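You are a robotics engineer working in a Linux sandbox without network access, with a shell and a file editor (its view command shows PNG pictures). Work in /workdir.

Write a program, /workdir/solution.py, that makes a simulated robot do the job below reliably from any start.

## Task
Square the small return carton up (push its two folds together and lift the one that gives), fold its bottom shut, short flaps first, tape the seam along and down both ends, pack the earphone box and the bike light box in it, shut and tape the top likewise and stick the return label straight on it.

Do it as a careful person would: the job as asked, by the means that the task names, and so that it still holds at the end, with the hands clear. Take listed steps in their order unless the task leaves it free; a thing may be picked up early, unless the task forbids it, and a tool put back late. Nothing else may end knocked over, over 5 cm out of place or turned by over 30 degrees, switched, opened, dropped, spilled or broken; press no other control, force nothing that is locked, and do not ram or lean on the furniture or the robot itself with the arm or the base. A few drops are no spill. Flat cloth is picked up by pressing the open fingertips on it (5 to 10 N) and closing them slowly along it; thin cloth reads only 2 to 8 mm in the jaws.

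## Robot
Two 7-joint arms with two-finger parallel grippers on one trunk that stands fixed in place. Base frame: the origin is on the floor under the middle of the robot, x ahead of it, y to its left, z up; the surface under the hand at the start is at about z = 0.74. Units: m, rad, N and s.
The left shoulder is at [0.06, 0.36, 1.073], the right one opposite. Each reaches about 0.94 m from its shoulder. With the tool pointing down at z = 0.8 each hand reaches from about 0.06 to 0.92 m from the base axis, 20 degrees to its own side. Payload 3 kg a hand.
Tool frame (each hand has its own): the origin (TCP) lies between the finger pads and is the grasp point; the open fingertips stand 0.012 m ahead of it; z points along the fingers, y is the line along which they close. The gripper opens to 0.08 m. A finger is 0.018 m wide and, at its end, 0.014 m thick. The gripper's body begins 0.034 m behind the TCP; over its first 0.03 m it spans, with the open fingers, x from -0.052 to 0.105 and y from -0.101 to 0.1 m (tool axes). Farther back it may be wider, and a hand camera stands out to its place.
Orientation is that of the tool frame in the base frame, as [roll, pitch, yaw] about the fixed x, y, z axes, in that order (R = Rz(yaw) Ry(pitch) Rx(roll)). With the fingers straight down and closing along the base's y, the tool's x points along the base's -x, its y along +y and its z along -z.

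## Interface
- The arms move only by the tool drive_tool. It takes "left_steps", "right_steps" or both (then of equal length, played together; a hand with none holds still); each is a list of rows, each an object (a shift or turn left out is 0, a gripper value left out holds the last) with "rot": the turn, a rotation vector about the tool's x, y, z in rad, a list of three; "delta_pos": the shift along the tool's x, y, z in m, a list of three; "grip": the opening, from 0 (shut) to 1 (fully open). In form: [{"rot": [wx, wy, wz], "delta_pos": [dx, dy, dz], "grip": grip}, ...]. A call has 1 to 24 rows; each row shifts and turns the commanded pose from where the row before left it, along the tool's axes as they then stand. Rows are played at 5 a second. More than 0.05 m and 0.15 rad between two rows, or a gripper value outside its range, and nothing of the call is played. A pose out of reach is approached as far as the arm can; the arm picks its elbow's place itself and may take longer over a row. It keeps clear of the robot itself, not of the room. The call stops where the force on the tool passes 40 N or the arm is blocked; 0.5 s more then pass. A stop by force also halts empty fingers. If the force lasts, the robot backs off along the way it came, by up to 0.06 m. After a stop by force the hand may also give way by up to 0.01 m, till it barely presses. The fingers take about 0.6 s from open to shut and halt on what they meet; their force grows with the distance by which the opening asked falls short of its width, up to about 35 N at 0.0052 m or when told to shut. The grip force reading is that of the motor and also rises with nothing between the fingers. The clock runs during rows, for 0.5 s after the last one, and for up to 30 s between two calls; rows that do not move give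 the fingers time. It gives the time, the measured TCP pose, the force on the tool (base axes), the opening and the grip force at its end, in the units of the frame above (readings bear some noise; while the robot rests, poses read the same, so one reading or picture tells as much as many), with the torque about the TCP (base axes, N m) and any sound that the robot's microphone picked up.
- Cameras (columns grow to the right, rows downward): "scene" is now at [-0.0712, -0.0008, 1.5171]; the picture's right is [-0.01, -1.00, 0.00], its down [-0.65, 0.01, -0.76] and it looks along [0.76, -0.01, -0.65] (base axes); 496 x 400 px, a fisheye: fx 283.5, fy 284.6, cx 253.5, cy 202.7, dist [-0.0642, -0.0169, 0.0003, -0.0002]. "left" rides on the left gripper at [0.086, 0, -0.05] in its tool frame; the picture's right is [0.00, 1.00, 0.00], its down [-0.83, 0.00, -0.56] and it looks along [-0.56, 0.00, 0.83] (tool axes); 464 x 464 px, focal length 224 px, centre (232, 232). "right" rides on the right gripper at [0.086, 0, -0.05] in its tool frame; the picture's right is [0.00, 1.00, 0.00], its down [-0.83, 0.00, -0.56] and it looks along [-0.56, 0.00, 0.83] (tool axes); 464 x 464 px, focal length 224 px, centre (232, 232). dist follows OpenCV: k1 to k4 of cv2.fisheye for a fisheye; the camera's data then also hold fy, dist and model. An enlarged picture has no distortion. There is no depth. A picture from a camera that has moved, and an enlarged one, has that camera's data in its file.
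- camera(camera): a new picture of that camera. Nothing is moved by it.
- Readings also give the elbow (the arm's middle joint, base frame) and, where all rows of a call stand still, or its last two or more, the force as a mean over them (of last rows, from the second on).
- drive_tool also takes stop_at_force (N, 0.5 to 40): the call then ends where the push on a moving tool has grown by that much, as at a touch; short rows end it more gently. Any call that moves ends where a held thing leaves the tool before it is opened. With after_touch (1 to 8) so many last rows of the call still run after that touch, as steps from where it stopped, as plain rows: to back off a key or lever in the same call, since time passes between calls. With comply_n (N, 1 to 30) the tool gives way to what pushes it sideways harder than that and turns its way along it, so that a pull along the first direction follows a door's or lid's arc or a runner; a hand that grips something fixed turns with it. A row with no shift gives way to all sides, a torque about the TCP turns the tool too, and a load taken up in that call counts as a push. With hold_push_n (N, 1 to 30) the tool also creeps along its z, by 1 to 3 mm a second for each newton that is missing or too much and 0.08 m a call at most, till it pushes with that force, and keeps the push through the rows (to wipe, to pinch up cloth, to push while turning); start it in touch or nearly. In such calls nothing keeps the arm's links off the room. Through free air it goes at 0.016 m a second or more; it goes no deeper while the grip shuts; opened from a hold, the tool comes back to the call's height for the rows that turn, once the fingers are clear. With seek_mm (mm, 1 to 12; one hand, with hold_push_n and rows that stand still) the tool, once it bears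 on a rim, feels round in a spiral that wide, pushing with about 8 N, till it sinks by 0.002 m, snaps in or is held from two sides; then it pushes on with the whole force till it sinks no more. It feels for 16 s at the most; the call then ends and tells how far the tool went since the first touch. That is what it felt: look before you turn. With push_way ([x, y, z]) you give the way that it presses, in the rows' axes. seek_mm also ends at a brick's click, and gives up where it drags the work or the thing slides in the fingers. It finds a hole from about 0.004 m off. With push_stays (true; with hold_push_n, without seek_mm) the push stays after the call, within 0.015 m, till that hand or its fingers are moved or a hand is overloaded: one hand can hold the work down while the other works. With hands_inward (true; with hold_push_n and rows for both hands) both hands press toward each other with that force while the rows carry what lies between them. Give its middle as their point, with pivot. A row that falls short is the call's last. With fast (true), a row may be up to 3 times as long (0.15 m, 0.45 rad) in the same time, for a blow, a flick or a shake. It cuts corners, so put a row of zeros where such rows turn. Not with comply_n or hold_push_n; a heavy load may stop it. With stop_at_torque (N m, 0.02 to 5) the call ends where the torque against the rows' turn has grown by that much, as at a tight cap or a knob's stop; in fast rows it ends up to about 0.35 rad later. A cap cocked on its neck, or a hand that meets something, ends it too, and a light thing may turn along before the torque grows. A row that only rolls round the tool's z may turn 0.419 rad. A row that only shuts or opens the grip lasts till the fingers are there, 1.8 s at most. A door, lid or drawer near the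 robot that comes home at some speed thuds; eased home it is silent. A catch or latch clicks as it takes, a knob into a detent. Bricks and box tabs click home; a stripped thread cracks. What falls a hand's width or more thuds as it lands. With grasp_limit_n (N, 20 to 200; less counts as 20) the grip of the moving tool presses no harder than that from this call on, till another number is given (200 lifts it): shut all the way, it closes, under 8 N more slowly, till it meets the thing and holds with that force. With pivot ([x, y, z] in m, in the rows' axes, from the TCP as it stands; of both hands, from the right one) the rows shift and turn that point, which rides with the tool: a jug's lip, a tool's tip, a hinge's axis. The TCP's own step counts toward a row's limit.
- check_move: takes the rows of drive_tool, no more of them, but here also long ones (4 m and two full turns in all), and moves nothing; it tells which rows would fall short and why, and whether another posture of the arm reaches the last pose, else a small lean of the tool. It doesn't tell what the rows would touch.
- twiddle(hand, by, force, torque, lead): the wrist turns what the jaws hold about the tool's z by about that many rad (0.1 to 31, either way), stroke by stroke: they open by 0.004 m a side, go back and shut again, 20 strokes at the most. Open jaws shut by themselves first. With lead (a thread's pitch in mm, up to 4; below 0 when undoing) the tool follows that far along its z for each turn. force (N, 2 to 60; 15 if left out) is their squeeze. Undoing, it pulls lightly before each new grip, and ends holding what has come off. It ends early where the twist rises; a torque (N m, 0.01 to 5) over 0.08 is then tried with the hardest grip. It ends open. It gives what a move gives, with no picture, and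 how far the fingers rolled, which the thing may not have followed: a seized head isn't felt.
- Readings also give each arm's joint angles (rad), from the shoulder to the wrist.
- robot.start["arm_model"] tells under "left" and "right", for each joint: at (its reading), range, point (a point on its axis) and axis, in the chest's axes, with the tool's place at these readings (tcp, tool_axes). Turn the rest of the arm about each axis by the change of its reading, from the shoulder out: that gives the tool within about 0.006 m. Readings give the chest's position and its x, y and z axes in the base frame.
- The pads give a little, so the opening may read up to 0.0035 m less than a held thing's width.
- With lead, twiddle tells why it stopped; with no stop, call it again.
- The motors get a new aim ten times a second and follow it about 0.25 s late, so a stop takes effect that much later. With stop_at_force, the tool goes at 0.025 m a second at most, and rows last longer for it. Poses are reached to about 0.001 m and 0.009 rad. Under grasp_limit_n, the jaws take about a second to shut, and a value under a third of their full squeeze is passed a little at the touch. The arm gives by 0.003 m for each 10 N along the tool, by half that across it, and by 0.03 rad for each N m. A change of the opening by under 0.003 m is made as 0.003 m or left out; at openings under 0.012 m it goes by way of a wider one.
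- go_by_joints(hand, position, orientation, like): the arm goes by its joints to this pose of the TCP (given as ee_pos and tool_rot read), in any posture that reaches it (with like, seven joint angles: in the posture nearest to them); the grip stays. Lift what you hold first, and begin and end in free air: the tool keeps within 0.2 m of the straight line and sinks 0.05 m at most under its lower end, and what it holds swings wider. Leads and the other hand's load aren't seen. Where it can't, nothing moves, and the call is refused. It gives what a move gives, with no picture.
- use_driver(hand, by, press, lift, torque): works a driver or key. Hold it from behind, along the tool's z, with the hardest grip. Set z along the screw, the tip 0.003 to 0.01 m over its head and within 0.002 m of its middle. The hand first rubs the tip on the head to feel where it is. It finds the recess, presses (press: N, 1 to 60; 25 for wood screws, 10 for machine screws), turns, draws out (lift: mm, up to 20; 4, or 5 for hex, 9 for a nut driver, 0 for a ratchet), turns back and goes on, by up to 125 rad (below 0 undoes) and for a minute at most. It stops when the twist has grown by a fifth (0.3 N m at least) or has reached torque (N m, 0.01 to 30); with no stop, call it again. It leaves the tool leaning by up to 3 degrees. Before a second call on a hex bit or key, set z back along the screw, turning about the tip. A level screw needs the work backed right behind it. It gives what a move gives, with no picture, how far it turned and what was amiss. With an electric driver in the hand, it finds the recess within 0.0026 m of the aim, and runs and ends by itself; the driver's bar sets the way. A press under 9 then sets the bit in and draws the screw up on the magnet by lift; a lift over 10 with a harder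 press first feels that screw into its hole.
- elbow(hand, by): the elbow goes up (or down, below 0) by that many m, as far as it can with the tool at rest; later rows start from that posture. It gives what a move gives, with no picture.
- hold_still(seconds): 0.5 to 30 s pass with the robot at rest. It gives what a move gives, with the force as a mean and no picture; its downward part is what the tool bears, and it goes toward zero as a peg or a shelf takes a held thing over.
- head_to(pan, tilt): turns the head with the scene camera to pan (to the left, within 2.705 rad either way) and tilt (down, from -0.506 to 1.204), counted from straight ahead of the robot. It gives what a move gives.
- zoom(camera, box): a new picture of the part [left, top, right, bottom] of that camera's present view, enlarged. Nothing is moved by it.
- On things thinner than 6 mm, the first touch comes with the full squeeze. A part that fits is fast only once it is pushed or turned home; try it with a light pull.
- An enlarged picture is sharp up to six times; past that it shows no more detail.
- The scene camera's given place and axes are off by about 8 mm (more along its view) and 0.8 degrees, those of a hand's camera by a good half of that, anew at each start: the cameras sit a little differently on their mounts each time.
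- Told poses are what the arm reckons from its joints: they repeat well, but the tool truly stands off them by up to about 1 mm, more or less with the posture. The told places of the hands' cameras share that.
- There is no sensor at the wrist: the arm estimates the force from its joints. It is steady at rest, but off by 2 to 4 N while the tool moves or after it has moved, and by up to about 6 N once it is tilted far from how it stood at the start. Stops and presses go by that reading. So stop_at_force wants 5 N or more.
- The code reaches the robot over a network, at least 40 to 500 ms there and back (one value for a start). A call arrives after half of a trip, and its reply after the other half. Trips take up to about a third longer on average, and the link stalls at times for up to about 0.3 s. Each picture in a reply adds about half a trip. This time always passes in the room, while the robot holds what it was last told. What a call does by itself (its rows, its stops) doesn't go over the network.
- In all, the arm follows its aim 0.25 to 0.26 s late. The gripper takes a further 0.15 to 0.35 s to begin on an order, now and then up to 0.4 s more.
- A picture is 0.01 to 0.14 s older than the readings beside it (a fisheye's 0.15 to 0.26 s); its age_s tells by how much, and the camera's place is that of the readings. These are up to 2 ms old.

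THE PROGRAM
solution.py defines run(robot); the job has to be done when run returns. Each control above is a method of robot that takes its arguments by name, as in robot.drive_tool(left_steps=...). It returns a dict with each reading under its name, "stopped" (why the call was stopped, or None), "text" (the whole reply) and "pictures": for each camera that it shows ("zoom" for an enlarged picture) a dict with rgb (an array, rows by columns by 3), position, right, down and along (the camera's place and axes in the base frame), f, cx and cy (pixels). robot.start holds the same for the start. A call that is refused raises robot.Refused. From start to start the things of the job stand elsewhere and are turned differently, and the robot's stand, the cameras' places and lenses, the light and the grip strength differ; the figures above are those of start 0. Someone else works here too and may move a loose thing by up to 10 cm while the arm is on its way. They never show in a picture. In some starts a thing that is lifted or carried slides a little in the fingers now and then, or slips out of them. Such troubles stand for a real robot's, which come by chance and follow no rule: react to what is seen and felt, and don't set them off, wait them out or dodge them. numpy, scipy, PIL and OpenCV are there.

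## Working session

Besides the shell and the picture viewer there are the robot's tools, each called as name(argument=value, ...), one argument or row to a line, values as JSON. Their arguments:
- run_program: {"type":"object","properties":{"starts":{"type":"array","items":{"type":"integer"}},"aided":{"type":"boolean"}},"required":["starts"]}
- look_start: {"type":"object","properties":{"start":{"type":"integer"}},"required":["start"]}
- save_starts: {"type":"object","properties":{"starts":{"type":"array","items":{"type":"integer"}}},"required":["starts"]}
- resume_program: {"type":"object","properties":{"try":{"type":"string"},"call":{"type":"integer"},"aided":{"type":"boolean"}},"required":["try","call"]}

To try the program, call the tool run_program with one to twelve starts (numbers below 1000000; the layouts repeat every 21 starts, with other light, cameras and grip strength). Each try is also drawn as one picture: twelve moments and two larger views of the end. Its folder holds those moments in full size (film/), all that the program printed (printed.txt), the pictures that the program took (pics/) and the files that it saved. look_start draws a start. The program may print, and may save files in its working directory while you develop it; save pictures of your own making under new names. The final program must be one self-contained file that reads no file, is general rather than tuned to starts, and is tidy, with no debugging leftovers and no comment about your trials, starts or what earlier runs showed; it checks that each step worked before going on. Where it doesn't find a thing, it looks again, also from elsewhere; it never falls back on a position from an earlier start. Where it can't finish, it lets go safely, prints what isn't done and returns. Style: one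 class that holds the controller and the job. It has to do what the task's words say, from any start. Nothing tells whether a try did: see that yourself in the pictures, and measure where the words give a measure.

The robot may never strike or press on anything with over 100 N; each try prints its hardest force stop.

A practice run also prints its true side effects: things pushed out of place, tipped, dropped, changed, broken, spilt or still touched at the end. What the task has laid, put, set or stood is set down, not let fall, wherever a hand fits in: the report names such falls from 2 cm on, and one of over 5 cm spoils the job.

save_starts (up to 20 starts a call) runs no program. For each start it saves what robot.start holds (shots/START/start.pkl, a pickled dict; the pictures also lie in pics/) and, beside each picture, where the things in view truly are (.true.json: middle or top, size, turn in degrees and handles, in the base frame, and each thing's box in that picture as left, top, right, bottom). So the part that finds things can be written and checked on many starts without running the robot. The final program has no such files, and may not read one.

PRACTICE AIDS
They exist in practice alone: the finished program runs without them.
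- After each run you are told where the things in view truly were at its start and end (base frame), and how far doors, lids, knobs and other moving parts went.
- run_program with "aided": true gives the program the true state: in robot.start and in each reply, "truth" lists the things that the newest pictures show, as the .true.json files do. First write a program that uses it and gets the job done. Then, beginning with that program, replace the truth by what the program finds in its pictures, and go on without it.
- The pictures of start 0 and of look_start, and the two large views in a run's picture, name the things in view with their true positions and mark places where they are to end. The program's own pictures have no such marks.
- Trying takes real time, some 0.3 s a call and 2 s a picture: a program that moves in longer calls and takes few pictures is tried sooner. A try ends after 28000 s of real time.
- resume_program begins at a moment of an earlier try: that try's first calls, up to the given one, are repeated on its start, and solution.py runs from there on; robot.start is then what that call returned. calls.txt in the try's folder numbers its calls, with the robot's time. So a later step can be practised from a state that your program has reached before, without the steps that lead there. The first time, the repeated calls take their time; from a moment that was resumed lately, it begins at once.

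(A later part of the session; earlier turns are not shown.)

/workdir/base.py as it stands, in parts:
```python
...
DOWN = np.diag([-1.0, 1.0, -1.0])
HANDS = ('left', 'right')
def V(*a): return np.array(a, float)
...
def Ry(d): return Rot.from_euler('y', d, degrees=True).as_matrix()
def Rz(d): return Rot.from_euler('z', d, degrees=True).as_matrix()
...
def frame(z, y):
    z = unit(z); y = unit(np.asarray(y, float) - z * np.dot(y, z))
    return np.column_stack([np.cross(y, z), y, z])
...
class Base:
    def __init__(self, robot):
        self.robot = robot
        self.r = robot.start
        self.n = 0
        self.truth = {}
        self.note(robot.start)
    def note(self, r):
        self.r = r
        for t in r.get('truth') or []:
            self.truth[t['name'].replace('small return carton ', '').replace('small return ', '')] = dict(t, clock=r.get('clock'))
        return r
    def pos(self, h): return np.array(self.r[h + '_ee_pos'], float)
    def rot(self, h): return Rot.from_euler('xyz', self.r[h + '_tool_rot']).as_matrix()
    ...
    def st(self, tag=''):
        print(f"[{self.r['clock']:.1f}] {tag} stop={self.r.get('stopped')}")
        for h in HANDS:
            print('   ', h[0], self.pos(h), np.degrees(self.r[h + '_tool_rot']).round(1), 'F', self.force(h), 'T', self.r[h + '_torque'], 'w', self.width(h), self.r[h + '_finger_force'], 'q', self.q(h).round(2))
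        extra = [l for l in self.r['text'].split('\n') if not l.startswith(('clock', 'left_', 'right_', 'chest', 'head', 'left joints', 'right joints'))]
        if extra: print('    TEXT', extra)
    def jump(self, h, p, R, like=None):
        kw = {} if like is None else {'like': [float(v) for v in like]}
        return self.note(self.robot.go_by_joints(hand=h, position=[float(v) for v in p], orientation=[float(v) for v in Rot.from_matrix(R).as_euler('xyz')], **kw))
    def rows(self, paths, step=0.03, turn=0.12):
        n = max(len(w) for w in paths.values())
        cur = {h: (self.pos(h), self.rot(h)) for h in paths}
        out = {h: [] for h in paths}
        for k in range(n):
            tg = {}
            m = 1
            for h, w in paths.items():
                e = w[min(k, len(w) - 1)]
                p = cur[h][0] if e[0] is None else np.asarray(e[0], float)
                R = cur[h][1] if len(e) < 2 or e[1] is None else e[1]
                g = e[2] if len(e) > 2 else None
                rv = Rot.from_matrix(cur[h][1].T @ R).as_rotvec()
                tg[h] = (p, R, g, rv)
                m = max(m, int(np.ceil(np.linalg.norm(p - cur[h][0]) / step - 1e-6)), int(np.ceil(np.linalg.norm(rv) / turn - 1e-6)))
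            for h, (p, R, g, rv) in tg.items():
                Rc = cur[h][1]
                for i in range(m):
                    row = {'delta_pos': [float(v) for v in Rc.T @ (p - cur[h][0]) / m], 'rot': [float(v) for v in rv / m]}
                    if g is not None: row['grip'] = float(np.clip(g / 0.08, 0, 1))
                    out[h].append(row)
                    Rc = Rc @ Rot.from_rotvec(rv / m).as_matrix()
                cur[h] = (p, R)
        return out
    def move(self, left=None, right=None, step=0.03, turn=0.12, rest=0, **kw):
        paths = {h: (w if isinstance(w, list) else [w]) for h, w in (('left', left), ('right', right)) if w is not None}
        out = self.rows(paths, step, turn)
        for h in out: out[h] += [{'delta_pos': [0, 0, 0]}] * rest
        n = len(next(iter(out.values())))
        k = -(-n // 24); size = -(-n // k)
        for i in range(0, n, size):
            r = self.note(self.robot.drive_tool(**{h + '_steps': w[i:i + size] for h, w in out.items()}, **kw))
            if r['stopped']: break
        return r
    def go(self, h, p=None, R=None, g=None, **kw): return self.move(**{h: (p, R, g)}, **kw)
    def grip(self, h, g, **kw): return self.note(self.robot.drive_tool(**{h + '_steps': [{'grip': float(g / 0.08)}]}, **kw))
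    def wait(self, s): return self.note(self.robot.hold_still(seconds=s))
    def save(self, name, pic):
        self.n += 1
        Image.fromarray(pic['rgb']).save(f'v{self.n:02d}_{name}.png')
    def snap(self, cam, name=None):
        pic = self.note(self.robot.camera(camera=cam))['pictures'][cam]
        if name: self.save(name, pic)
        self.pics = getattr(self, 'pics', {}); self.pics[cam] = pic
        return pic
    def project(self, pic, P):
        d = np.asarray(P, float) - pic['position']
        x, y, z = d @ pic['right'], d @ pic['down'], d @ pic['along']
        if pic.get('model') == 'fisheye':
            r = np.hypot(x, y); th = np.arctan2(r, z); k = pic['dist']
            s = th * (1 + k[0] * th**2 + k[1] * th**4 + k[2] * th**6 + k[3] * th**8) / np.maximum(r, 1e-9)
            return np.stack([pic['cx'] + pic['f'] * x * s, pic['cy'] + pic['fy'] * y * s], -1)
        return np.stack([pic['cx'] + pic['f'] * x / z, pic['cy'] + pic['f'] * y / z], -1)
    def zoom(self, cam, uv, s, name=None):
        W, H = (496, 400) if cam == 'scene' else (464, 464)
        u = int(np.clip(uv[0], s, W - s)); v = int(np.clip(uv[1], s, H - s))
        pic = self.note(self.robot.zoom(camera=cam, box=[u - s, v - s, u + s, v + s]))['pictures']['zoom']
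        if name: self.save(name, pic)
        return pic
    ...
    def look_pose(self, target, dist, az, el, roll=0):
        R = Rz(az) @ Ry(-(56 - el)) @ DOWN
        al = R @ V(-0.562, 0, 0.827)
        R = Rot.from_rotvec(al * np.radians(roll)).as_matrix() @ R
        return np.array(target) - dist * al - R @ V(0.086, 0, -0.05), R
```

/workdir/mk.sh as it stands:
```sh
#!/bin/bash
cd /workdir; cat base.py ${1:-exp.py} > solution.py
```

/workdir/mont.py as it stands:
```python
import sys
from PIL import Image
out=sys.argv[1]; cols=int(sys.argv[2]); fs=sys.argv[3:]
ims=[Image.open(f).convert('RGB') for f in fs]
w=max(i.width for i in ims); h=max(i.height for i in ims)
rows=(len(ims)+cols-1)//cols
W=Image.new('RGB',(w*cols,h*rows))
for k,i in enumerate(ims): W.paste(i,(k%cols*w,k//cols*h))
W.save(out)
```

```bash
cd /workdir && python3 - <<'EOF'
s=open('base.py').read()
s=s.replace("""        self.r = r
        for t in""","""        if 'left_ee_pos' in r: self.r = r
        for t in""")
open('base.py','w').write(s)
EOF
./mk.sh
cat > kin.py <<'EOF'
import numpy as np, pickle
from scipy.spatial.transform import Rotation as Rot
from scipy.optimize import least_squares
from base import *
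S=pickle.load(open('/workdir/shots/0/start.pkl','rb'))
M={h:{k:np.array(v,float) for k,v in S['arm_model'][h].items()} for h in HANDS}
CH=V(0,0,1.073)
def rod(a,t):
    K=np.array([[0,-a[2],a[1]],[a[2],0,-a[0]],[-a[1],a[0],0]]); return np.eye(3)+np.sin(t)*K+(1-np.cos(t))*K@K
def fk(h,q,full=False):
    m=M[h]; R=np.eye(3); t=np.zeros(3); pts=[]; ax=[]
    for i in range(7):
        a=m['axis'][i]/np.linalg.norm(m['axis'][i]); p=m['point'][i]
        pts.append(R@p+t+CH); ax.append(R@a)
        Ri=rod(a,q[i]-m['at'][i]); t=t+R@(p-Ri@p); R=R@Ri
    p=R@m['tcp']+t+CH; Rt=R@m['tool_axes'].T
    return (p,Rt,np.array(pts),np.array(ax)) if full else (p,Rt)
def ik(h,p,R,q0,it=150,center=0.02):
    lo,hi=M[h]['range'][:,0],M[h]['range'][:,1]; q=np.array(q0,float)
    for k in range(it):
        pc,Rc,pts,ax=fk(h,q,True)
        e=np.r_[p-pc,0.3*Rot.from_matrix(R@Rc.T).as_rotvec()]
        if np.linalg.norm(e)<2e-4 and k>5: break
        J=np.vstack([np.cross(ax,pc-pts).T,0.3*ax.T])
        Jp=J.T@np.linalg.inv(J@J.T+1e-4*np.eye(6))
        g=-(np.clip(0.35-(hi-q),0,None)-np.clip(0.35-(q-lo),0,None))
        dq=Jp@e+(np.eye(7)-Jp@J)@g*0.5
        dq*=min(1,0.25/max(1e-9,abs(dq).max()))
        q=np.clip(q+dq,lo,hi)
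    pc,Rc=fk(h,q); err=np.linalg.norm(np.r_[p-pc,0.3*Rot.from_matrix(R@Rc.T).as_rotvec()])
    return q,err,min((hi-q).min(),(q-lo).min())
HOME={'left':V(0.04,-0.46,0,2.6,0,1.0,0.03),'right':V(0.13,-0.29,0,2.44,0,1.0,0.13)}
def reach(h,p,R,q0=None,n=8):
    q=HOME[h] if q0 is None else q0
    p0,R0=fk(h,q); rv=Rot.from_matrix(R0.T@R).as_rotvec()
    for s in np.linspace(0,1,n+1)[1:]:
        q,err,mg=ik(h,p0+(np.array(p)-p0)*s,R0@Rot.from_rotvec(rv*s).as_matrix(),q,it=40 if s<1 else 200)
    return q,err,mg
if __name__=='__main__':
    print(fk('right',[0.1,0.77,0,1.25,0.01,1.28,0.1],True)[:3])
    print(fk('right',[0,0,0,0,0,0,0],True))
    print(fk('left',[0,0,0,0,0,0,0],True))
EOF
python3 kin.py
```

```text
(array([ 0.7714, -0.2869,  0.9317]), array([[-0.9874,  0.0031, -0.158 ],
       [ 0.0041,  1.    , -0.0064],
       [ 0.158 , -0.0069, -0.9874]]), array([[ 0.06  , -0.36  ,  1.073 ],
       [ 0.06  , -0.36  ,  1.073 ],
       [ 0.2789, -0.338 ,  1.2998],
       [ 0.3378, -0.3321,  1.2424],
       [ 0.7176, -0.294 ,  1.15  ],
       [ 0.7176, -0.294 ,  1.15  ],
       [ 0.7872, -0.2863,  1.0305]]))
(array([-0.028 , -0.3599,  1.9799]), array([[ 1.    ,  0.0002,  0.0001],
       [-0.0002,  1.    ,  0.0001],
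       [-0.0001, -0.0001,  1.    ]]), array([[ 0.06  , -0.36  ,  1.073 ],
       [ 0.06  , -0.36  ,  1.073 ],
       [ 0.06  , -0.36  ,  1.389 ],
       [ 0.1425, -0.36  ,  1.389 ],
       [ 0.06  , -0.3599,  1.7729],
       [ 0.06  , -0.3599,  1.7729],
       [-0.028 , -0.36  ,  1.8799]]), array([[ 0.    ,  0.    ,  1.    ],
       [ 0.    ,  1.    ,  0.    ],
       [ 0.0001,  0.    ,  1.    ],
       [ 0.0001,  1.    , -0.0001],
       [ 0.    ,  0.0001,  1.    ],
       [ 0.0002,  1.    , -0.0001],
       [ 0.0001,  0.0001,  1.    ]]))
(array([-0.028,  0.36 ,  1.98 ]), array([[ 1.,  0., -0.],
       [-0.,  1., -0.],
       [ 0.,  0.,  1.]]), array([[ 0.06  ,  0.36  ,  1.073 ],
       [ 0.06  ,  0.36  ,  1.073 ],
       [ 0.06  ,  0.36  ,  1.389 ],
       [ 0.1425,  0.36  ,  1.389 ],
       [ 0.06  ,  0.36  ,  1.773 ],
       [ 0.06  ,  0.36  ,  1.773 ],
       [-0.028 ,  0.36  ,  1.88  ]]), array([[ 0.    ,  0.    , -1.    ],
       [ 0.0001,  1.    ,  0.    ],
       [ 0.    , -0.    , -1.    ],
       [ 0.0001,  1.    ,  0.    ],
       [ 0.    ,  0.    , -1.    ],
       [ 0.    ,  1.    ,  0.    ],
       [ 0.    ,  0.    , -1.    ]]))
```

run_program(
  starts=[3],
)

```text
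start 3: the program ran to its end; ended at 33 s after 23 calls; force stops 0; side effects: none; picture: runs/006_start3/film.png
truly, at the start (base frame, m): earphone box middle [0.612, 0.407, 0.757], turned 27.0 degrees; small return carton inside top [0.653, 0.105, 0.818], turned -90.0 degrees; bike light box middle [0.892, 0.083, 0.76], turned -93.0 degrees; return label middle [0.738, -0.425, 0.815], turned -90.0 degrees; red tape gun middle [0.719, -0.262, 0.769], turned 0.0 degrees; small return carton back bottom flap middle [0.609, -0.045, 0.751], turned to 0.0 degrees (shut 90.0, open 0.0); small return carton back wall middle [0.695, -0.045, 0.751], turned to 178.0 degrees (shut 90.0, open 0.0); small return carton left bottom flap middle [0.613, 0.14, 0.748], turned to 0.0 degrees (shut 90.0, open 0.0); small return carton back top flap middle [0.781, -0.045, 0.751], turned to 0.0 degrees (shut 90.0, open 0.0); small return carton front bottom flap middle [0.609, 0.105, 0.742], turned to 0.0 degrees (shut 90.0, open 0.0); label feeder middle [0.771, -0.425, 0.777], turned -90.0 degrees; small return carton left wall middle [0.695, 0.14, 0.748], turned to 2.0 degrees (shut 90.0, open 0.0); small return carton left top flap middle [0.777, 0.14, 0.748], turned to 0.0 degrees (shut 90.0, open 0.0); small return carton front top flap middle [0.781, 0.105, 0.742], turned to 0.0 degrees (shut 90.0, open 0.0)
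truly, at the end (base frame, m): earphone box middle [0.612, 0.407, 0.757], turned 27.0 degrees; small return carton inside top [0.653, 0.105, 0.818], turned -90.0 degrees; bike light box middle [0.892, 0.083, 0.76], turned -93.0 degrees; return label middle [0.738, -0.425, 0.815], turned -90.0 degrees; small return carton right top flap middle [0.777, -0.08, 0.744], turned to -0.0 degrees (shut 90.0, open 0.0); small return carton back top flap middle [0.781, -0.045, 0.751], turned to 0.0 degrees (shut 90.0, open 0.0); small return carton back wall middle [0.695, -0.045, 0.751], turned to 178.0 degrees (shut 90.0, open 0.0); red tape gun middle [0.719, -0.262, 0.769], turned 0.0 degrees; small return carton back bottom flap middle [0.609, -0.045, 0.751], turned to 0.0 degrees (shut 90.0, open 0.0); label feeder middle [0.771, -0.425, 0.777], turned -90.0 degrees; small return carton left top flap middle [0.777, 0.14, 0.748], turned to 0.0 degrees (shut 90.0, open 0.0); small return carton left wall middle [0.695, 0.14, 0.748], turned to 2.0 degrees (shut 90.0, open 0.0); small return carton front bottom flap middle [0.609, 0.105, 0.742], turned to 0.0 degrees (shut 90.0, open 0.0); small return carton left bottom flap middle [0.613, 0.14, 0.748], turned to 0.0 degrees (shut 90.0, open 0.0); carton leaflet middle [1.099, 0.02, 0.873], turned -90.0 degrees
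truly, parts that move: small return carton back bottom flap turns from 90 (shut) to 0 (open) degrees: 0 at the start, 0 to 0 on the way, 0 at the end; small return carton back wall turns from 90 (shut) to 0 (open) degrees: 178 at the start, 178 to 178 on the way, 178 at the end; small return carton left bottom flap turns from 90 (shut) to 0 (open) degrees: 0 at the start, 0 to 0 on the way, 0 at the end; small return carton back top flap turns from 90 (shut) to 0 (open) degrees: 0 at the start, 0 to 0 on the way, 0 at the end; small return carton front bottom flap turns from 90 (shut) to 0 (open) degrees: 0 at the start, 0 to 0 on the way, 0 at the end; small return carton left wall turns from 90 (shut) to 0 (open) degrees: 2 at the start, 2 to 2 on the way, 2 at the end; small return carton left top flap turns from 90 (shut) to 0 (open) degrees: 0 at the start, 0 to 0 on the way, 0 at the end; small return carton front top flap turns from 90 (shut) to 0 (open) degrees: 0 at the start, 0 to 0 on the way, 0 at the end
[1.4]  stop=None
    l [0.4503 0.35   1.05  ] [-179.9    0.   179.9] F [0.  0.7 0. ] T [0.03, 0.0, 0.01] w 0.08 0.0 q [ 0.04 -0.46 -0.01  2.6  -0.    1.    0.03]
    r [ 0.5    -0.2999  1.0499] [179.8   0.1 179.9] F [1.3 1.2 0.4] T [-0.06, 0.05, 0.09] w 0.08 0.1 q [ 0.13 -0.29  0.01  2.44  0.    0.99  0.13]
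g0 [ 0.7707 -0.28    0.9333]
[5.6] g0 stop=None
    l [0.45   0.3498 1.0502] [-180.    0. -180.] F [ 0.4  0.5 -0.1] T [0.03, -0.05, -0.02] w 0.08 0.0 q [ 0.03 -0.46 -0.01  2.6  -0.    1.    0.03]
    r [ 0.771  -0.2804  0.9336] [180.  -9. 180.] F [2.  2.4 1.3] T [-0.1, 0.33, -0.13] w 0.08 0.0 q [0.1  0.77 0.   1.25 0.01 1.28 0.1 ]
g2 [ 0.8225 -0.3281  0.8973]
[11.3] g2 stop=None
    l [0.45   0.3498 1.0502] [-180.    0. -180.] F [ 0.2  0.8 -0.3] T [0.06, 0.01, -0.03] w 0.08 0.1 q [ 0.03 -0.46 -0.01  2.6  -0.    1.    0.03]
    r [ 0.8227 -0.3293  0.8977] [-179.7    6.  -110.1] F [ 0.4  1.  -0.4] T [-0.11, 0.02, 0.13] w 0.08 0.0 q [-0.12  0.86  0.2   1.24 -0.07  1.01 -1.17]
g3 [ 0.7975 -0.2731  0.907 ]
[16.6] g3 stop=None
    l [0.4502 0.3497 1.0501] [-180.    0. -180.] F [0.8 1.  0.2] T [0.09, 0.11, -0.01] w 0.08 0.0 q [ 0.03 -0.46 -0.01  2.6  -0.    1.    0.03]
    r [ 0.7973 -0.2723  0.907 ] [-179.9  -19.1  -70.2] F [ 0.  -0.3  0.2] T [0.04, 0.07, -0.01] w 0.08 0.1 q [ 0.07  0.76  0.15  1.39 -0.52  1.   -1.45]
l1 [ 0.5507 -0.3634  0.8848]
[25.8] l1 stop=stopped in row 4 (right hand): the arm was blocked (forearm on something outside); the commanded pose is now the measured one
    l [0.4503 0.3504 1.0498] [-180.    0. -180.] F [ 0.4  0.8 -0.6] T [0.03, 0.01, 0.0] w 0.08 0.1 q [ 0.03 -0.46 -0.01  2.6  -0.    1.    0.03]
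    r [ 0.5516 -0.3638  0.8981] [-179.2   46.2  160.3] F [-0.2 -1.7  2.1] T [0.37, -0.05, 0.14] w 0.08 0.0 q [ 1.64 -0.58 -1.71  2.59 -2.23  0.74  2.08]
    TEXT ['the right forearm leant on something, up to 47 N', 'stops so far: 1', 'stopped in row 4 (right hand): the arm was blocked (forearm on something outside); the commanded pose is now the measured one']
g4 [ 0.7553 -0.1131  0.8973]
[32.7] g4 stop=None
    l [ 0.7555 -0.1132  0.8968] [-179.9   31.4  105.1] F [-0.9  2.5  1.3] T [-0.02, -0.3, 0.1] w 0.08 0.1 q [ 0.35  1.02  0.32  1.12  0.2   0.66 -0.97]
    r [ 0.5511 -0.3629  0.8986] [-179.1   46.2  160.6] F [ 0.8 -1.2  0.9] T [0.14, -0.11, -0.04] w 0.08 0.1 q [ 1.64 -0.58 -1.7   2.59 -2.22  0.74  2.07]
    TEXT ['the right forearm leant on something, up to 12 N', 'stops so far: 2']
```

```bash
cd /workdir/runs/006_start3; python3 ../../mont.py ../../tmp/m.png 3 v0*.png; ls v*
```

```text
v01_g0.png
v02_g2.png
v03_g3.png
v04_l1.png
v05_g4.png
v06_g4.png
```

View /workdir/tmp/m.png

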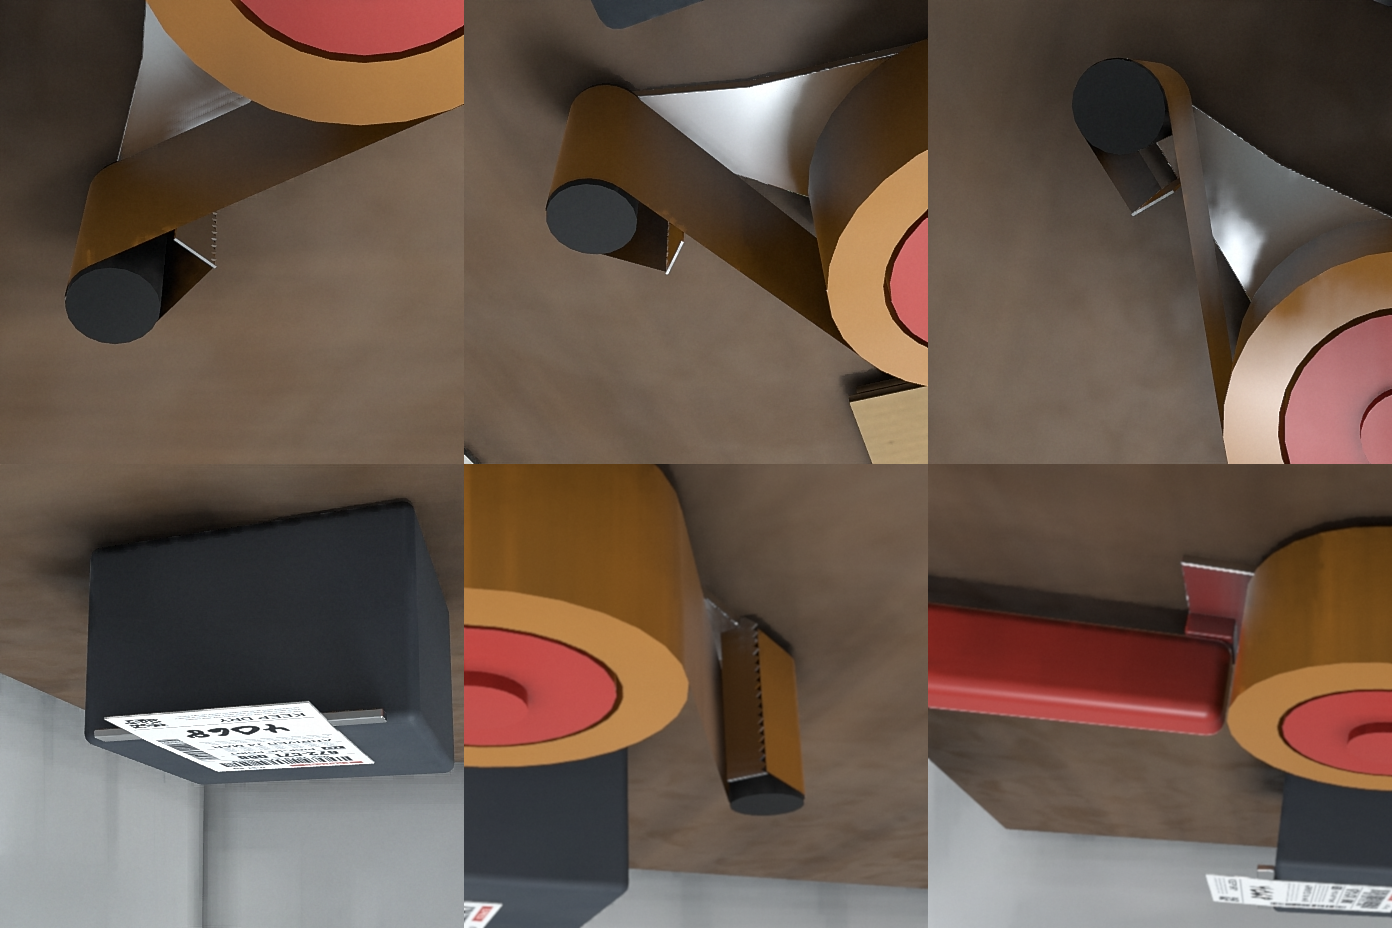

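```bash
cd /workdir && cat > vis.py <<'EOF'
import json, numpy as np, cv2
from PIL import Image
from base import *
def load(path):
    d=json.load(open(path.replace('.png','.json'))); d={k:(np.array(v) if isinstance(v,list) else v) for k,v in d.items()}
    d['rgb']=np.array(Image.open(path).convert('RGB')); return d
def proj(pic,P): return Base.project(None,pic,P)
def ray(pic,u,v):
    d=pic['along']+pic['right']*(u-pic['cx'])/pic['f']+pic['down']*(v-pic['cy'])/pic['f']; return d/np.linalg.norm(d)
def onz(pic,u,v,z):
    d=ray(pic,u,v); return pic['position']+d*(z-pic['position'][2])/d[2]
def tri(obs):
    A=np.zeros((3,3)); b=np.zeros(3)
    for pic,u,v in obs:
        d=ray(pic,u,v); P=np.eye(3)-np.outer(d,d); A+=P; b+=P@pic['position']
    return np.linalg.solve(A,b)
def ortho(pic,z,x0,x1,y0,y1,res=0.0005,grid=0.01):
    xs=np.arange(x1,x0,-res); ys=np.arange(y1,y0,-res)
    P=np.stack(np.broadcast_arrays(xs[:,None],ys[None,:],z),-1).astype(float)
    uv=proj(pic,P).astype(np.float32)-0.5
    im=cv2.remap(pic['rgb'],uv[...,0],uv[...,1],cv2.INTER_CUBIC)
    if grid:
        ov=im.copy()
        for x in np.arange(np.ceil(x0/grid)*grid,x1,grid):
            r=int(round((x1-x)/res)); cv2.line(ov,(0,r),(im.shape[1],r),(0,255,255),1); cv2.putText(im,'%.2f'%x,(0,r),0,0.35,(255,255,0),1)
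        for k,y in enumerate(np.arange(np.ceil(y0/grid)*grid,y1,grid)):
            c=int(round((y1-y)/res)); cv2.line(ov,(c,0),(c,im.shape[0]),(0,255,255),1); cv2.putText(im,'%.2f'%y,(c,10+10*(k%2)),0,0.35,(255,255,0),1)
        im=cv2.addWeighted(im,0.8,ov,0.2,0)
    return im
EOF
ls runs/006_start3/pics runs/003_start3/pics| grep -v json | tr '\n' ' '; python3 - <<'EOF'
import sys; sys.path.insert(0,'/workdir')
from vis import *
import glob
z=[load(f) for f in sorted(glob.glob('/workdir/runs/006_start3/pics/*zoom.png'))]
print('roller top',tri([(z[0],114,305),(z[1],591-464,216),(z[2],1118-928,106)]))
print('blade tip top',tri([(z[0],214,267),(z[1],667-464,273),(z[2],1133-928,214)]))
print('blade root top',tri([(z[0],176,240),(z[1],684-464,237),(z[2],1172-928,192)]))
for k in range(3): print(onz(z[k],*[(114,305),(127,216),(190,106)][k],0.796))
g=load('/workdir/runs/003_start3/pics/011_right.png')
a=ortho(g,0.795,0.55,0.89,-0.34,-0.18,res=0.0004,grid=0.02)
b=ortho(g,0.742,0.55,0.89,-0.34,-0.18,res=0.0004,grid=0.02)
c=ortho(z[2],0.796,0.79,0.89,-0.32,-0.24,res=0.0002)
c=np.pad(c,((0,a.shape[0]-c.shape[0]),(0,0),(0,0)))
Image.fromarray(np.hstack([a,b,c])).save('/workdir/tmp/m.png')
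EOF
```

```text
runs/003_start3/pics: 000_left.png 000_right.png 000_scene.png 004_scene.png 005_zoom.png 007_right.png 008_zoom.png 011_right.png 012_zoom.png 014_right.png 015_zoom.png  runs/006_start3/pics: 000_left.png 000_right.png 000_scene.png 006_zoom.png 011_zoom.png 016_zoom.png 021_zoom.png 027_zoom.png 028_zoom.png roller top [ 0.8579 -0.3111  0.7887]
blade tip top [ 0.8464 -0.286   0.7889]
blade root top [ 0.8385 -0.2951  0.7879]
[ 0.8523 -0.3082  0.796 ]
[ 0.8545 -0.3154  0.796 ]
[ 0.8562 -0.3143  0.796 ]
```

View /workdir/tmp/m.png

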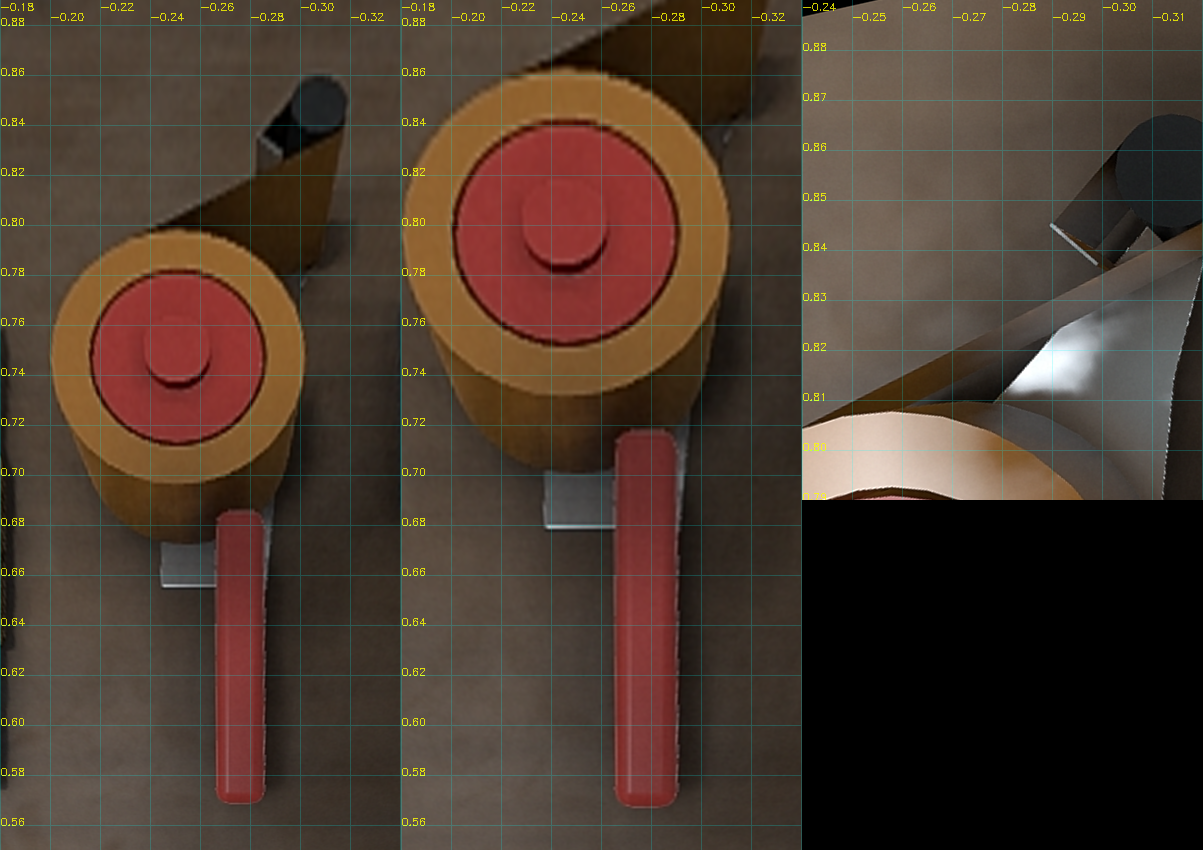

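```bash
cd /workdir
python3 - <<'EOF'
import sys; sys.path.insert(0,'/workdir')
from vis import *
import pickle
ims=[]
for s in [0,1,3,4,8,9,10,13,16,17,18,14]:
    S=pickle.load(open(f'/workdir/shots/{s}/start.pkl','rb'))
    im=ortho(S['pictures']['scene'],0.74,0.35,1.35,-0.9,0.9,res=0.004,grid=0.2)
    cv2.putText(im,str(s),(200,240),0,0.7,(255,0,0),2)
    ims.append(im)
Image.fromarray(np.vstack([np.hstack(ims[i:i+3]) for i in range(0,12,3)])).save('/workdir/tmp/m.png')
EOF
```

```text
(no output)
```

View /workdir/tmp/m.png

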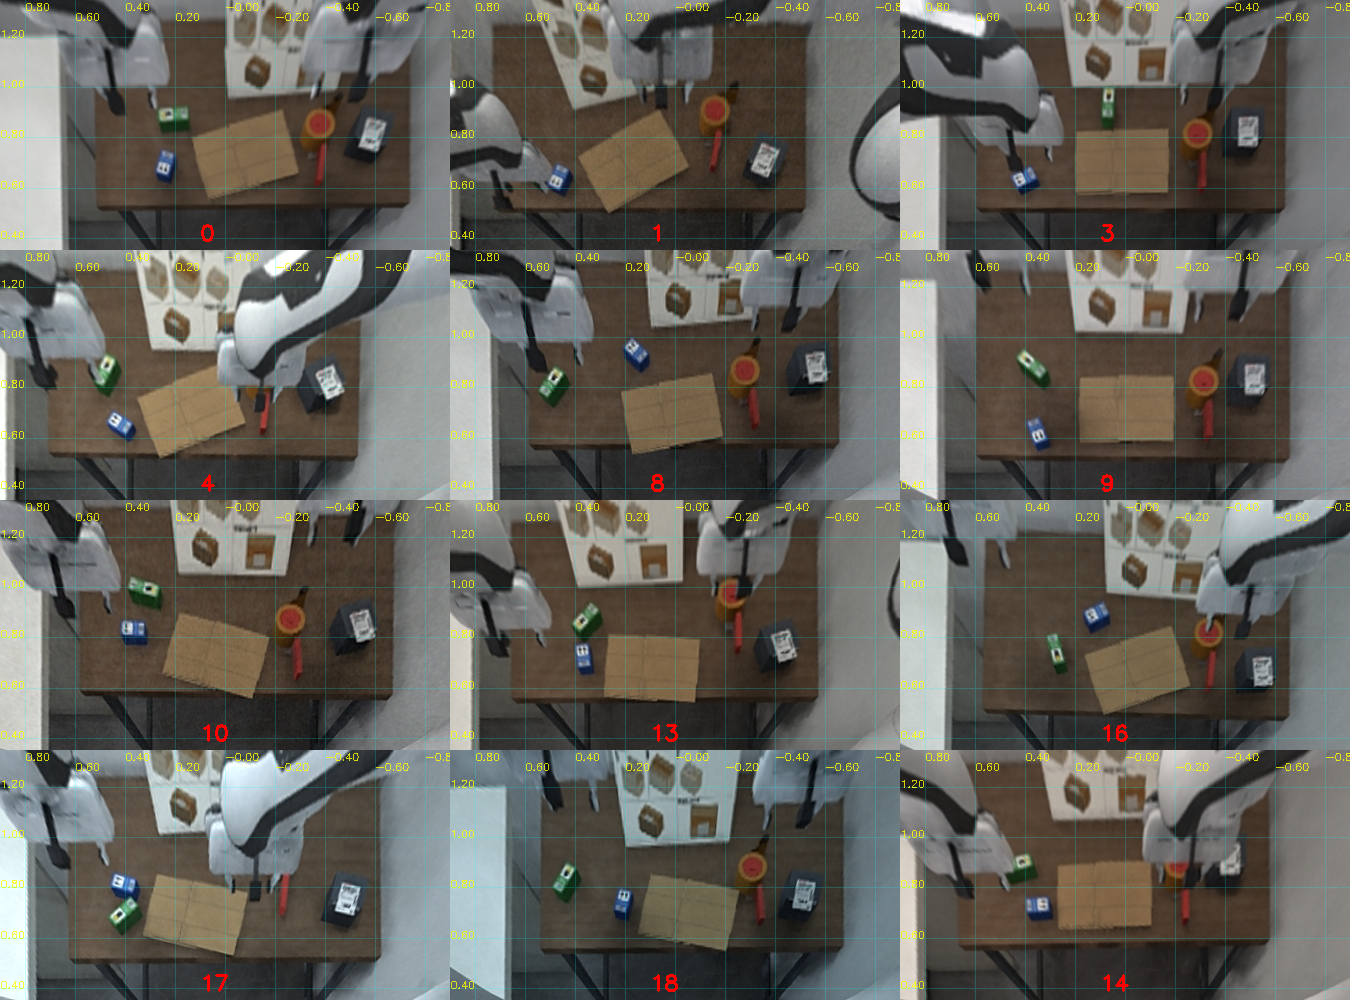

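```bash
cd /workdir
python3 - <<'EOF'
s=open('base.py').read()
s=s.replace("""        self.note(robot.start)
""","""        self.note(robot.start)
        self.cmd = {h: (self.pos(h), self.rot(h)) for h in HANDS}
""")
s=s.replace("""        return self.note(self.robot.go_by_joints(hand=h, position=[float(v) for v in p], orientation=[float(v) for v in Rot.from_matrix(R).as_euler('xyz')], **kw))
""","""        r = self.note(self.robot.go_by_joints(hand=h, position=[float(v) for v in p], orientation=[float(v) for v in Rot.from_matrix(R).as_euler('xyz')], **kw))
        self.cmd[h] = (self.pos(h), self.rot(h))
        return r
""")
s=s.replace("cur = {h: (self.pos(h), self.rot(h)) for h in paths}","cur = {h: self.cmd[h] for h in paths}")
s=s.replace("""                cur[h] = (p, R)
        return out""","""                cur[h] = (p, R)
        self.goal = cur
        return out""")
s=s.replace("""            if r['stopped']: break
        return r""","""            if r['stopped']: break
        for h in out:
            self.cmd[h] = self.goal[h]
            if r['stopped'] or 'hold_push_n' in kw or 'comply_n' in kw: self.cmd[h] = (self.pos(h), self.rot(h))
        if r['stopped']: print('   STOP', r['clock'], r['stopped'][:200])
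        return r""")
s+='''    def tr(self, tag='', cam='scene', full=False):
        if cam: self.snap(cam)
        now = max(t['clock'] or 0 for t in self.truth.values())
        T = self.truth
        ang = {k.replace(' ', '_').replace('_flap', ''): t['now'] for k, t in T.items() if 'now' in t and t['clock'] == now}
        c = T.get('inside')
        print('  TR', tag, ang, 'in', c['top'], c['yaw'], [(k, T[k].get('centre'), T[k].get('yaw'), T[k].get('tilt')) for k in T if 'now' not in T[k] and T[k]['clock'] == now and (full or k in ('carton',))])
'''
open('base.py','w').write(s)
EOF
cat > exp.py <<'EOF'
def run(robot):
    b=Base(robot)
    b.note(robot.head_to(pan=0.05,tilt=0.75))
    p,R=b.look_pose([0.5,0.25,1.06],0.3,90,5)
    b.move(left=(V(0.5,0.25,1.0),DOWN), right=(p,R),step=0.045); b.st()
    b.snap('right','a'); 
    b.go('left',R=Rz(90)@DOWN,g=0.0); b.st(); b.snap('right','b')
    b.go('left',R=Rz(-90)@DOWN,g=0.08); b.st(); b.snap('right','b')
    b.go('left',V(0.5,0.22,1.06),Rz(-90)@Ry(-80)@DOWN); b.st(); b.snap('right','c')
    b.go('left',V(0.5,0.25,1.0),DOWN)
    # squaring
    RL=frame([0,-np.sin(0.2),-np.cos(0.2)],[1,0,0]); print(RL)
    RR=frame([0,0,-1],[-1,0,0]); print(RR)
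    b.move(left=(V(0.695,0.24,0.85),RL,0.055),right=(V(0.695,-0.175,0.87),RR,0.055),step=0.04); b.st(); b.snap('scene','s')
    b.go('left',V(0.695,0.24,0.74),stop_at_force=6); b.st('touch')
    b.go('left',b.pos('left')+V(0,0,0.002))
    b.st(); b.tr('',full=True)
EOF
./mk.sh
```

```text
(no output)
```

run_program(
  starts=[3],
  aided=true,
)

```text
start 3: the program ran to its end; ended at 33 s after 16 calls; force stops 0; side effects: none; picture: runs/007_start3/film.png
truly, at the start (base frame, m): earphone box middle [0.612, 0.407, 0.757], turned 27.0 degrees; small return carton inside top [0.653, 0.105, 0.818], turned -90.0 degrees; bike light box middle [0.892, 0.083, 0.76], turned -93.0 degrees; return label middle [0.738, -0.425, 0.815], turned -90.0 degrees; red tape gun middle [0.719, -0.262, 0.769], turned 0.0 degrees; small return carton back bottom flap middle [0.609, -0.045, 0.751], turned to 0.0 degrees (shut 90.0, open 0.0); small return carton back wall middle [0.695, -0.045, 0.751], turned to 178.0 degrees (shut 90.0, open 0.0); small return carton left bottom flap middle [0.613, 0.14, 0.748], turned to 0.0 degrees (shut 90.0, open 0.0); small return carton back top flap middle [0.781, -0.045, 0.751], turned to 0.0 degrees (shut 90.0, open 0.0); small return carton front bottom flap middle [0.609, 0.105, 0.742], turned to 0.0 degrees (shut 90.0, open 0.0); label feeder middle [0.771, -0.425, 0.777], turned -90.0 degrees; small return carton left wall middle [0.695, 0.14, 0.748], turned to 2.0 degrees (shut 90.0, open 0.0); small return carton left top flap middle [0.777, 0.14, 0.748], turned to 0.0 degrees (shut 90.0, open 0.0); small return carton front top flap middle [0.781, 0.105, 0.742], turned to 0.0 degrees (shut 90.0,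 open 0.0)
truly, at the end (base frame, m): earphone box middle [0.612, 0.407, 0.757], turned 27.0 degrees; small return carton inside top [0.653, 0.105, 0.818], turned -90.0 degrees; bike light box middle [0.892, 0.083, 0.76], turned -93.0 degrees; return label middle [0.738, -0.425, 0.815], turned -90.0 degrees; small return carton left wall middle [0.695, 0.14, 0.748], turned to 2.0 degrees (shut 90.0, open 0.0); small return carton left top flap middle [0.777, 0.14, 0.748], turned to 0.0 degrees (shut 90.0, open 0.0); small return carton left bottom flap middle [0.613, 0.14, 0.748], turned to 0.0 degrees (shut 90.0, open 0.0); red tape gun middle [0.719, -0.262, 0.769], turned 0.0 degrees; small return carton right wall middle [0.695, -0.08, 0.744], turned to 2.0 degrees (shut 90.0, open 0.0); small return carton front bottom flap middle [0.609, 0.105, 0.742], turned to 0.0 degrees (shut 90.0, open 0.0); small return carton back wall middle [0.695, -0.045, 0.751], turned to 178.0 degrees (shut 90.0, open 0.0); small return carton right bottom flap middle [0.613, -0.08, 0.744], turned to -0.0 degrees (shut 90.0, open 0.0); small return carton right top flap middle [0.777, -0.08, 0.744], turned to -0.0 degrees (shut 90.0, open 0.0); small return carton back bottom flap middle [0.609, -0.045, 0.751], turned to 0.0 degrees (shut 90.0, open 0.0); small return carton back top flap middle [0.781, -0.045, 0.751], turned to 0.0 degrees (shut 90.0, open 0.0); label feeder middle [0.771, -0.425, 0.777], turned -90.0 degrees
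truly, parts that move: small return carton back bottom flap turns from 90 (shut) to 0 (open) degrees: 0 at the start, 0 to 0 on the way, 0 at the end; small return carton back wall turns from 90 (shut) to 0 (open) degrees: 178 at the start, 178 to 178 on the way, 178 at the end; small return carton left bottom flap turns from 90 (shut) to 0 (open) degrees: 0 at the start, 0 to 0 on the way, 0 at the end; small return carton back top flap turns from 90 (shut) to 0 (open) degrees: 0 at the start, 0 to 0 on the way, 0 at the end; small return carton front bottom flap turns from 90 (shut) to 0 (open) degrees: 0 at the start, 0 to 0 on the way, 0 at the end; small return carton left wall turns from 90 (shut) to 0 (open) degrees: 2 at the start, 2 to 2 on the way, 2 at the end; small return carton left top flap turns from 90 (shut) to 0 (open) degrees: 0 at the start, 0 to 0 on the way, 0 at the end; small return carton front top flap turns from 90 (shut) to 0 (open) degrees: 0 at the start, 0 to 0 on the way, 0 at the end
 T [-0.02, 0.05, 0.1] w 0.0 32.4 q [-0.03 -0.19  0.28  2.48  0.06  0.85  1.77]
    r [0.5006 0.044  1.1212] [179.9  51.1 -89.9] F [ 0.6  0.  -2.1] T [0.41, -0.26, 0.0] w 0.08 0.0 q [ 0.45 -0.06  0.16  2.18  1.14  0.79 -1.72]
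[15.5]  stop=None
    l [0.5002 0.25   0.9991] [-179.8   -0.1   89.6] F [-0.4 -0.7  0.6] T [0.12, 0.01, -0.1] w 0.08 0.1 q [ 0.25 -0.18 -0.    2.48 -0.    0.85 -1.33]
    r [0.5006 0.044  1.1212] [179.9  51.1 -89.9] F [ 0.7 -0.1 -2.2] T [0.43, -0.27, 0.0] w 0.08 0.1 q [ 0.45 -0.06  0.16  2.18  1.14  0.79 -1.72]
[18.9]  stop=None
    l [0.5005 0.2201 1.0596] [179.2  80.   89.1] F [-0.3  3.7  1.8] T [0.18, -0.22, 0.24] w 0.08 0.1 q [ 0.32 -0.05 -0.45  2.46  1.34  1.51 -2.42]
    r [0.5004 0.044  1.1213] [179.9  51.1 -89.9] F [ 0.5  1.5 -2.2] T [0.35, -0.24, 0.01] w 0.08 0.1 q [ 0.45 -0.06  0.16  2.18  1.14  0.79 -1.72]
[[ 0.      1.      0.    ]
 [ 0.9801  0.     -0.1987]
 [-0.1987  0.     -0.9801]]
[[-0. -1.  0.]
 [-1.  0.  0.]
 [-0.  0. -1.]]
[26.6]  stop=None
    l [0.6956 0.2398 0.8494] [-179.8   11.7   89.9] F [-0.4  1.9  1.6] T [-0.16, -0.16, 0.02] w 0.055 0.0 q [-0.22  0.62  0.4   1.86 -0.05  0.68 -1.43]
    r [ 0.6948 -0.1749  0.8699] [179.8   0.3 -89.8] F [-0.8  2.5  0.2] T [-0.3, 0.05, -0.13] w 0.055 0.0 q [ 0.41  0.59 -0.14  1.77  0.12  0.79 -1.36]
   STOP 31.6 stopped in row 4 (left hand): the force on the tool changed by as much as was asked; the commanded pose now lies on the row's line, as far along as the tool got
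[31.6] touch stop=stopped in row 4 (left hand): the force on the tool changed by as much as was asked; the commanded pose now lies on the row's line, as far along as the tool got
    l [0.6952 0.2399 0.7542] [-179.9   11.6   90.1] F [1.  0.6 0.7] T [0.05, 0.05, -0.01] w 0.055 0.7 q [-0.18  0.82  0.35  1.81 -0.1   0.53 -1.42]
    r [ 0.6944 -0.175   0.8696] [179.9   0.3 -89.9] F [1.2 1.7 0.3] T [-0.33, 0.24, -0.08] w 0.055 0.1 q [ 0.41  0.59 -0.14  1.77  0.12  0.79 -1.36]
    TEXT ["stopped in row 4 (left hand): the force on the tool changed by as much as was asked; the commanded pose now lies on the row's line, as far along as the tool got"]
[32.5]  stop=None
    l [0.6953 0.2397 0.756 ] [-179.9   11.6   90.1] F [ 0.6  0.6 -0.1] T [0.08, 0.01, -0.06] w 0.055 0.0 q [-0.18  0.82  0.35  1.81 -0.1   0.54 -1.42]
    r [ 0.6944 -0.1749  0.8696] [179.9   0.3 -89.9] F [1.2 1.8 0.2] T [-0.34, 0.23, -0.09] w 0.055 0.1 q [ 0.41  0.59 -0.14  1.77  0.12  0.79 -1.36]
  TR  {'front_top': 0.0} in [0.653, 0.105, 0.818] -90.0 []
```

```bash
cd /workdir/runs/007_start3; python3 ../../mont.py ../../tmp/m.png 3 v0*.png; ls v* pics | tr '\n' ' '
```

```text
v01_a.png v02_b.png v03_b.png v04_c.png v05_s.png  pics: 000_left.json 000_left.png 000_right.json 000_right.png 000_scene.json 000_scene.png 003_right.json 003_right.png 006_right.json 006_right.png 010_right.json 010_right.png 012_right.json 012_right.png 016_scene.json 016_scene.png 020_scene.json 020_scene.png 
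```

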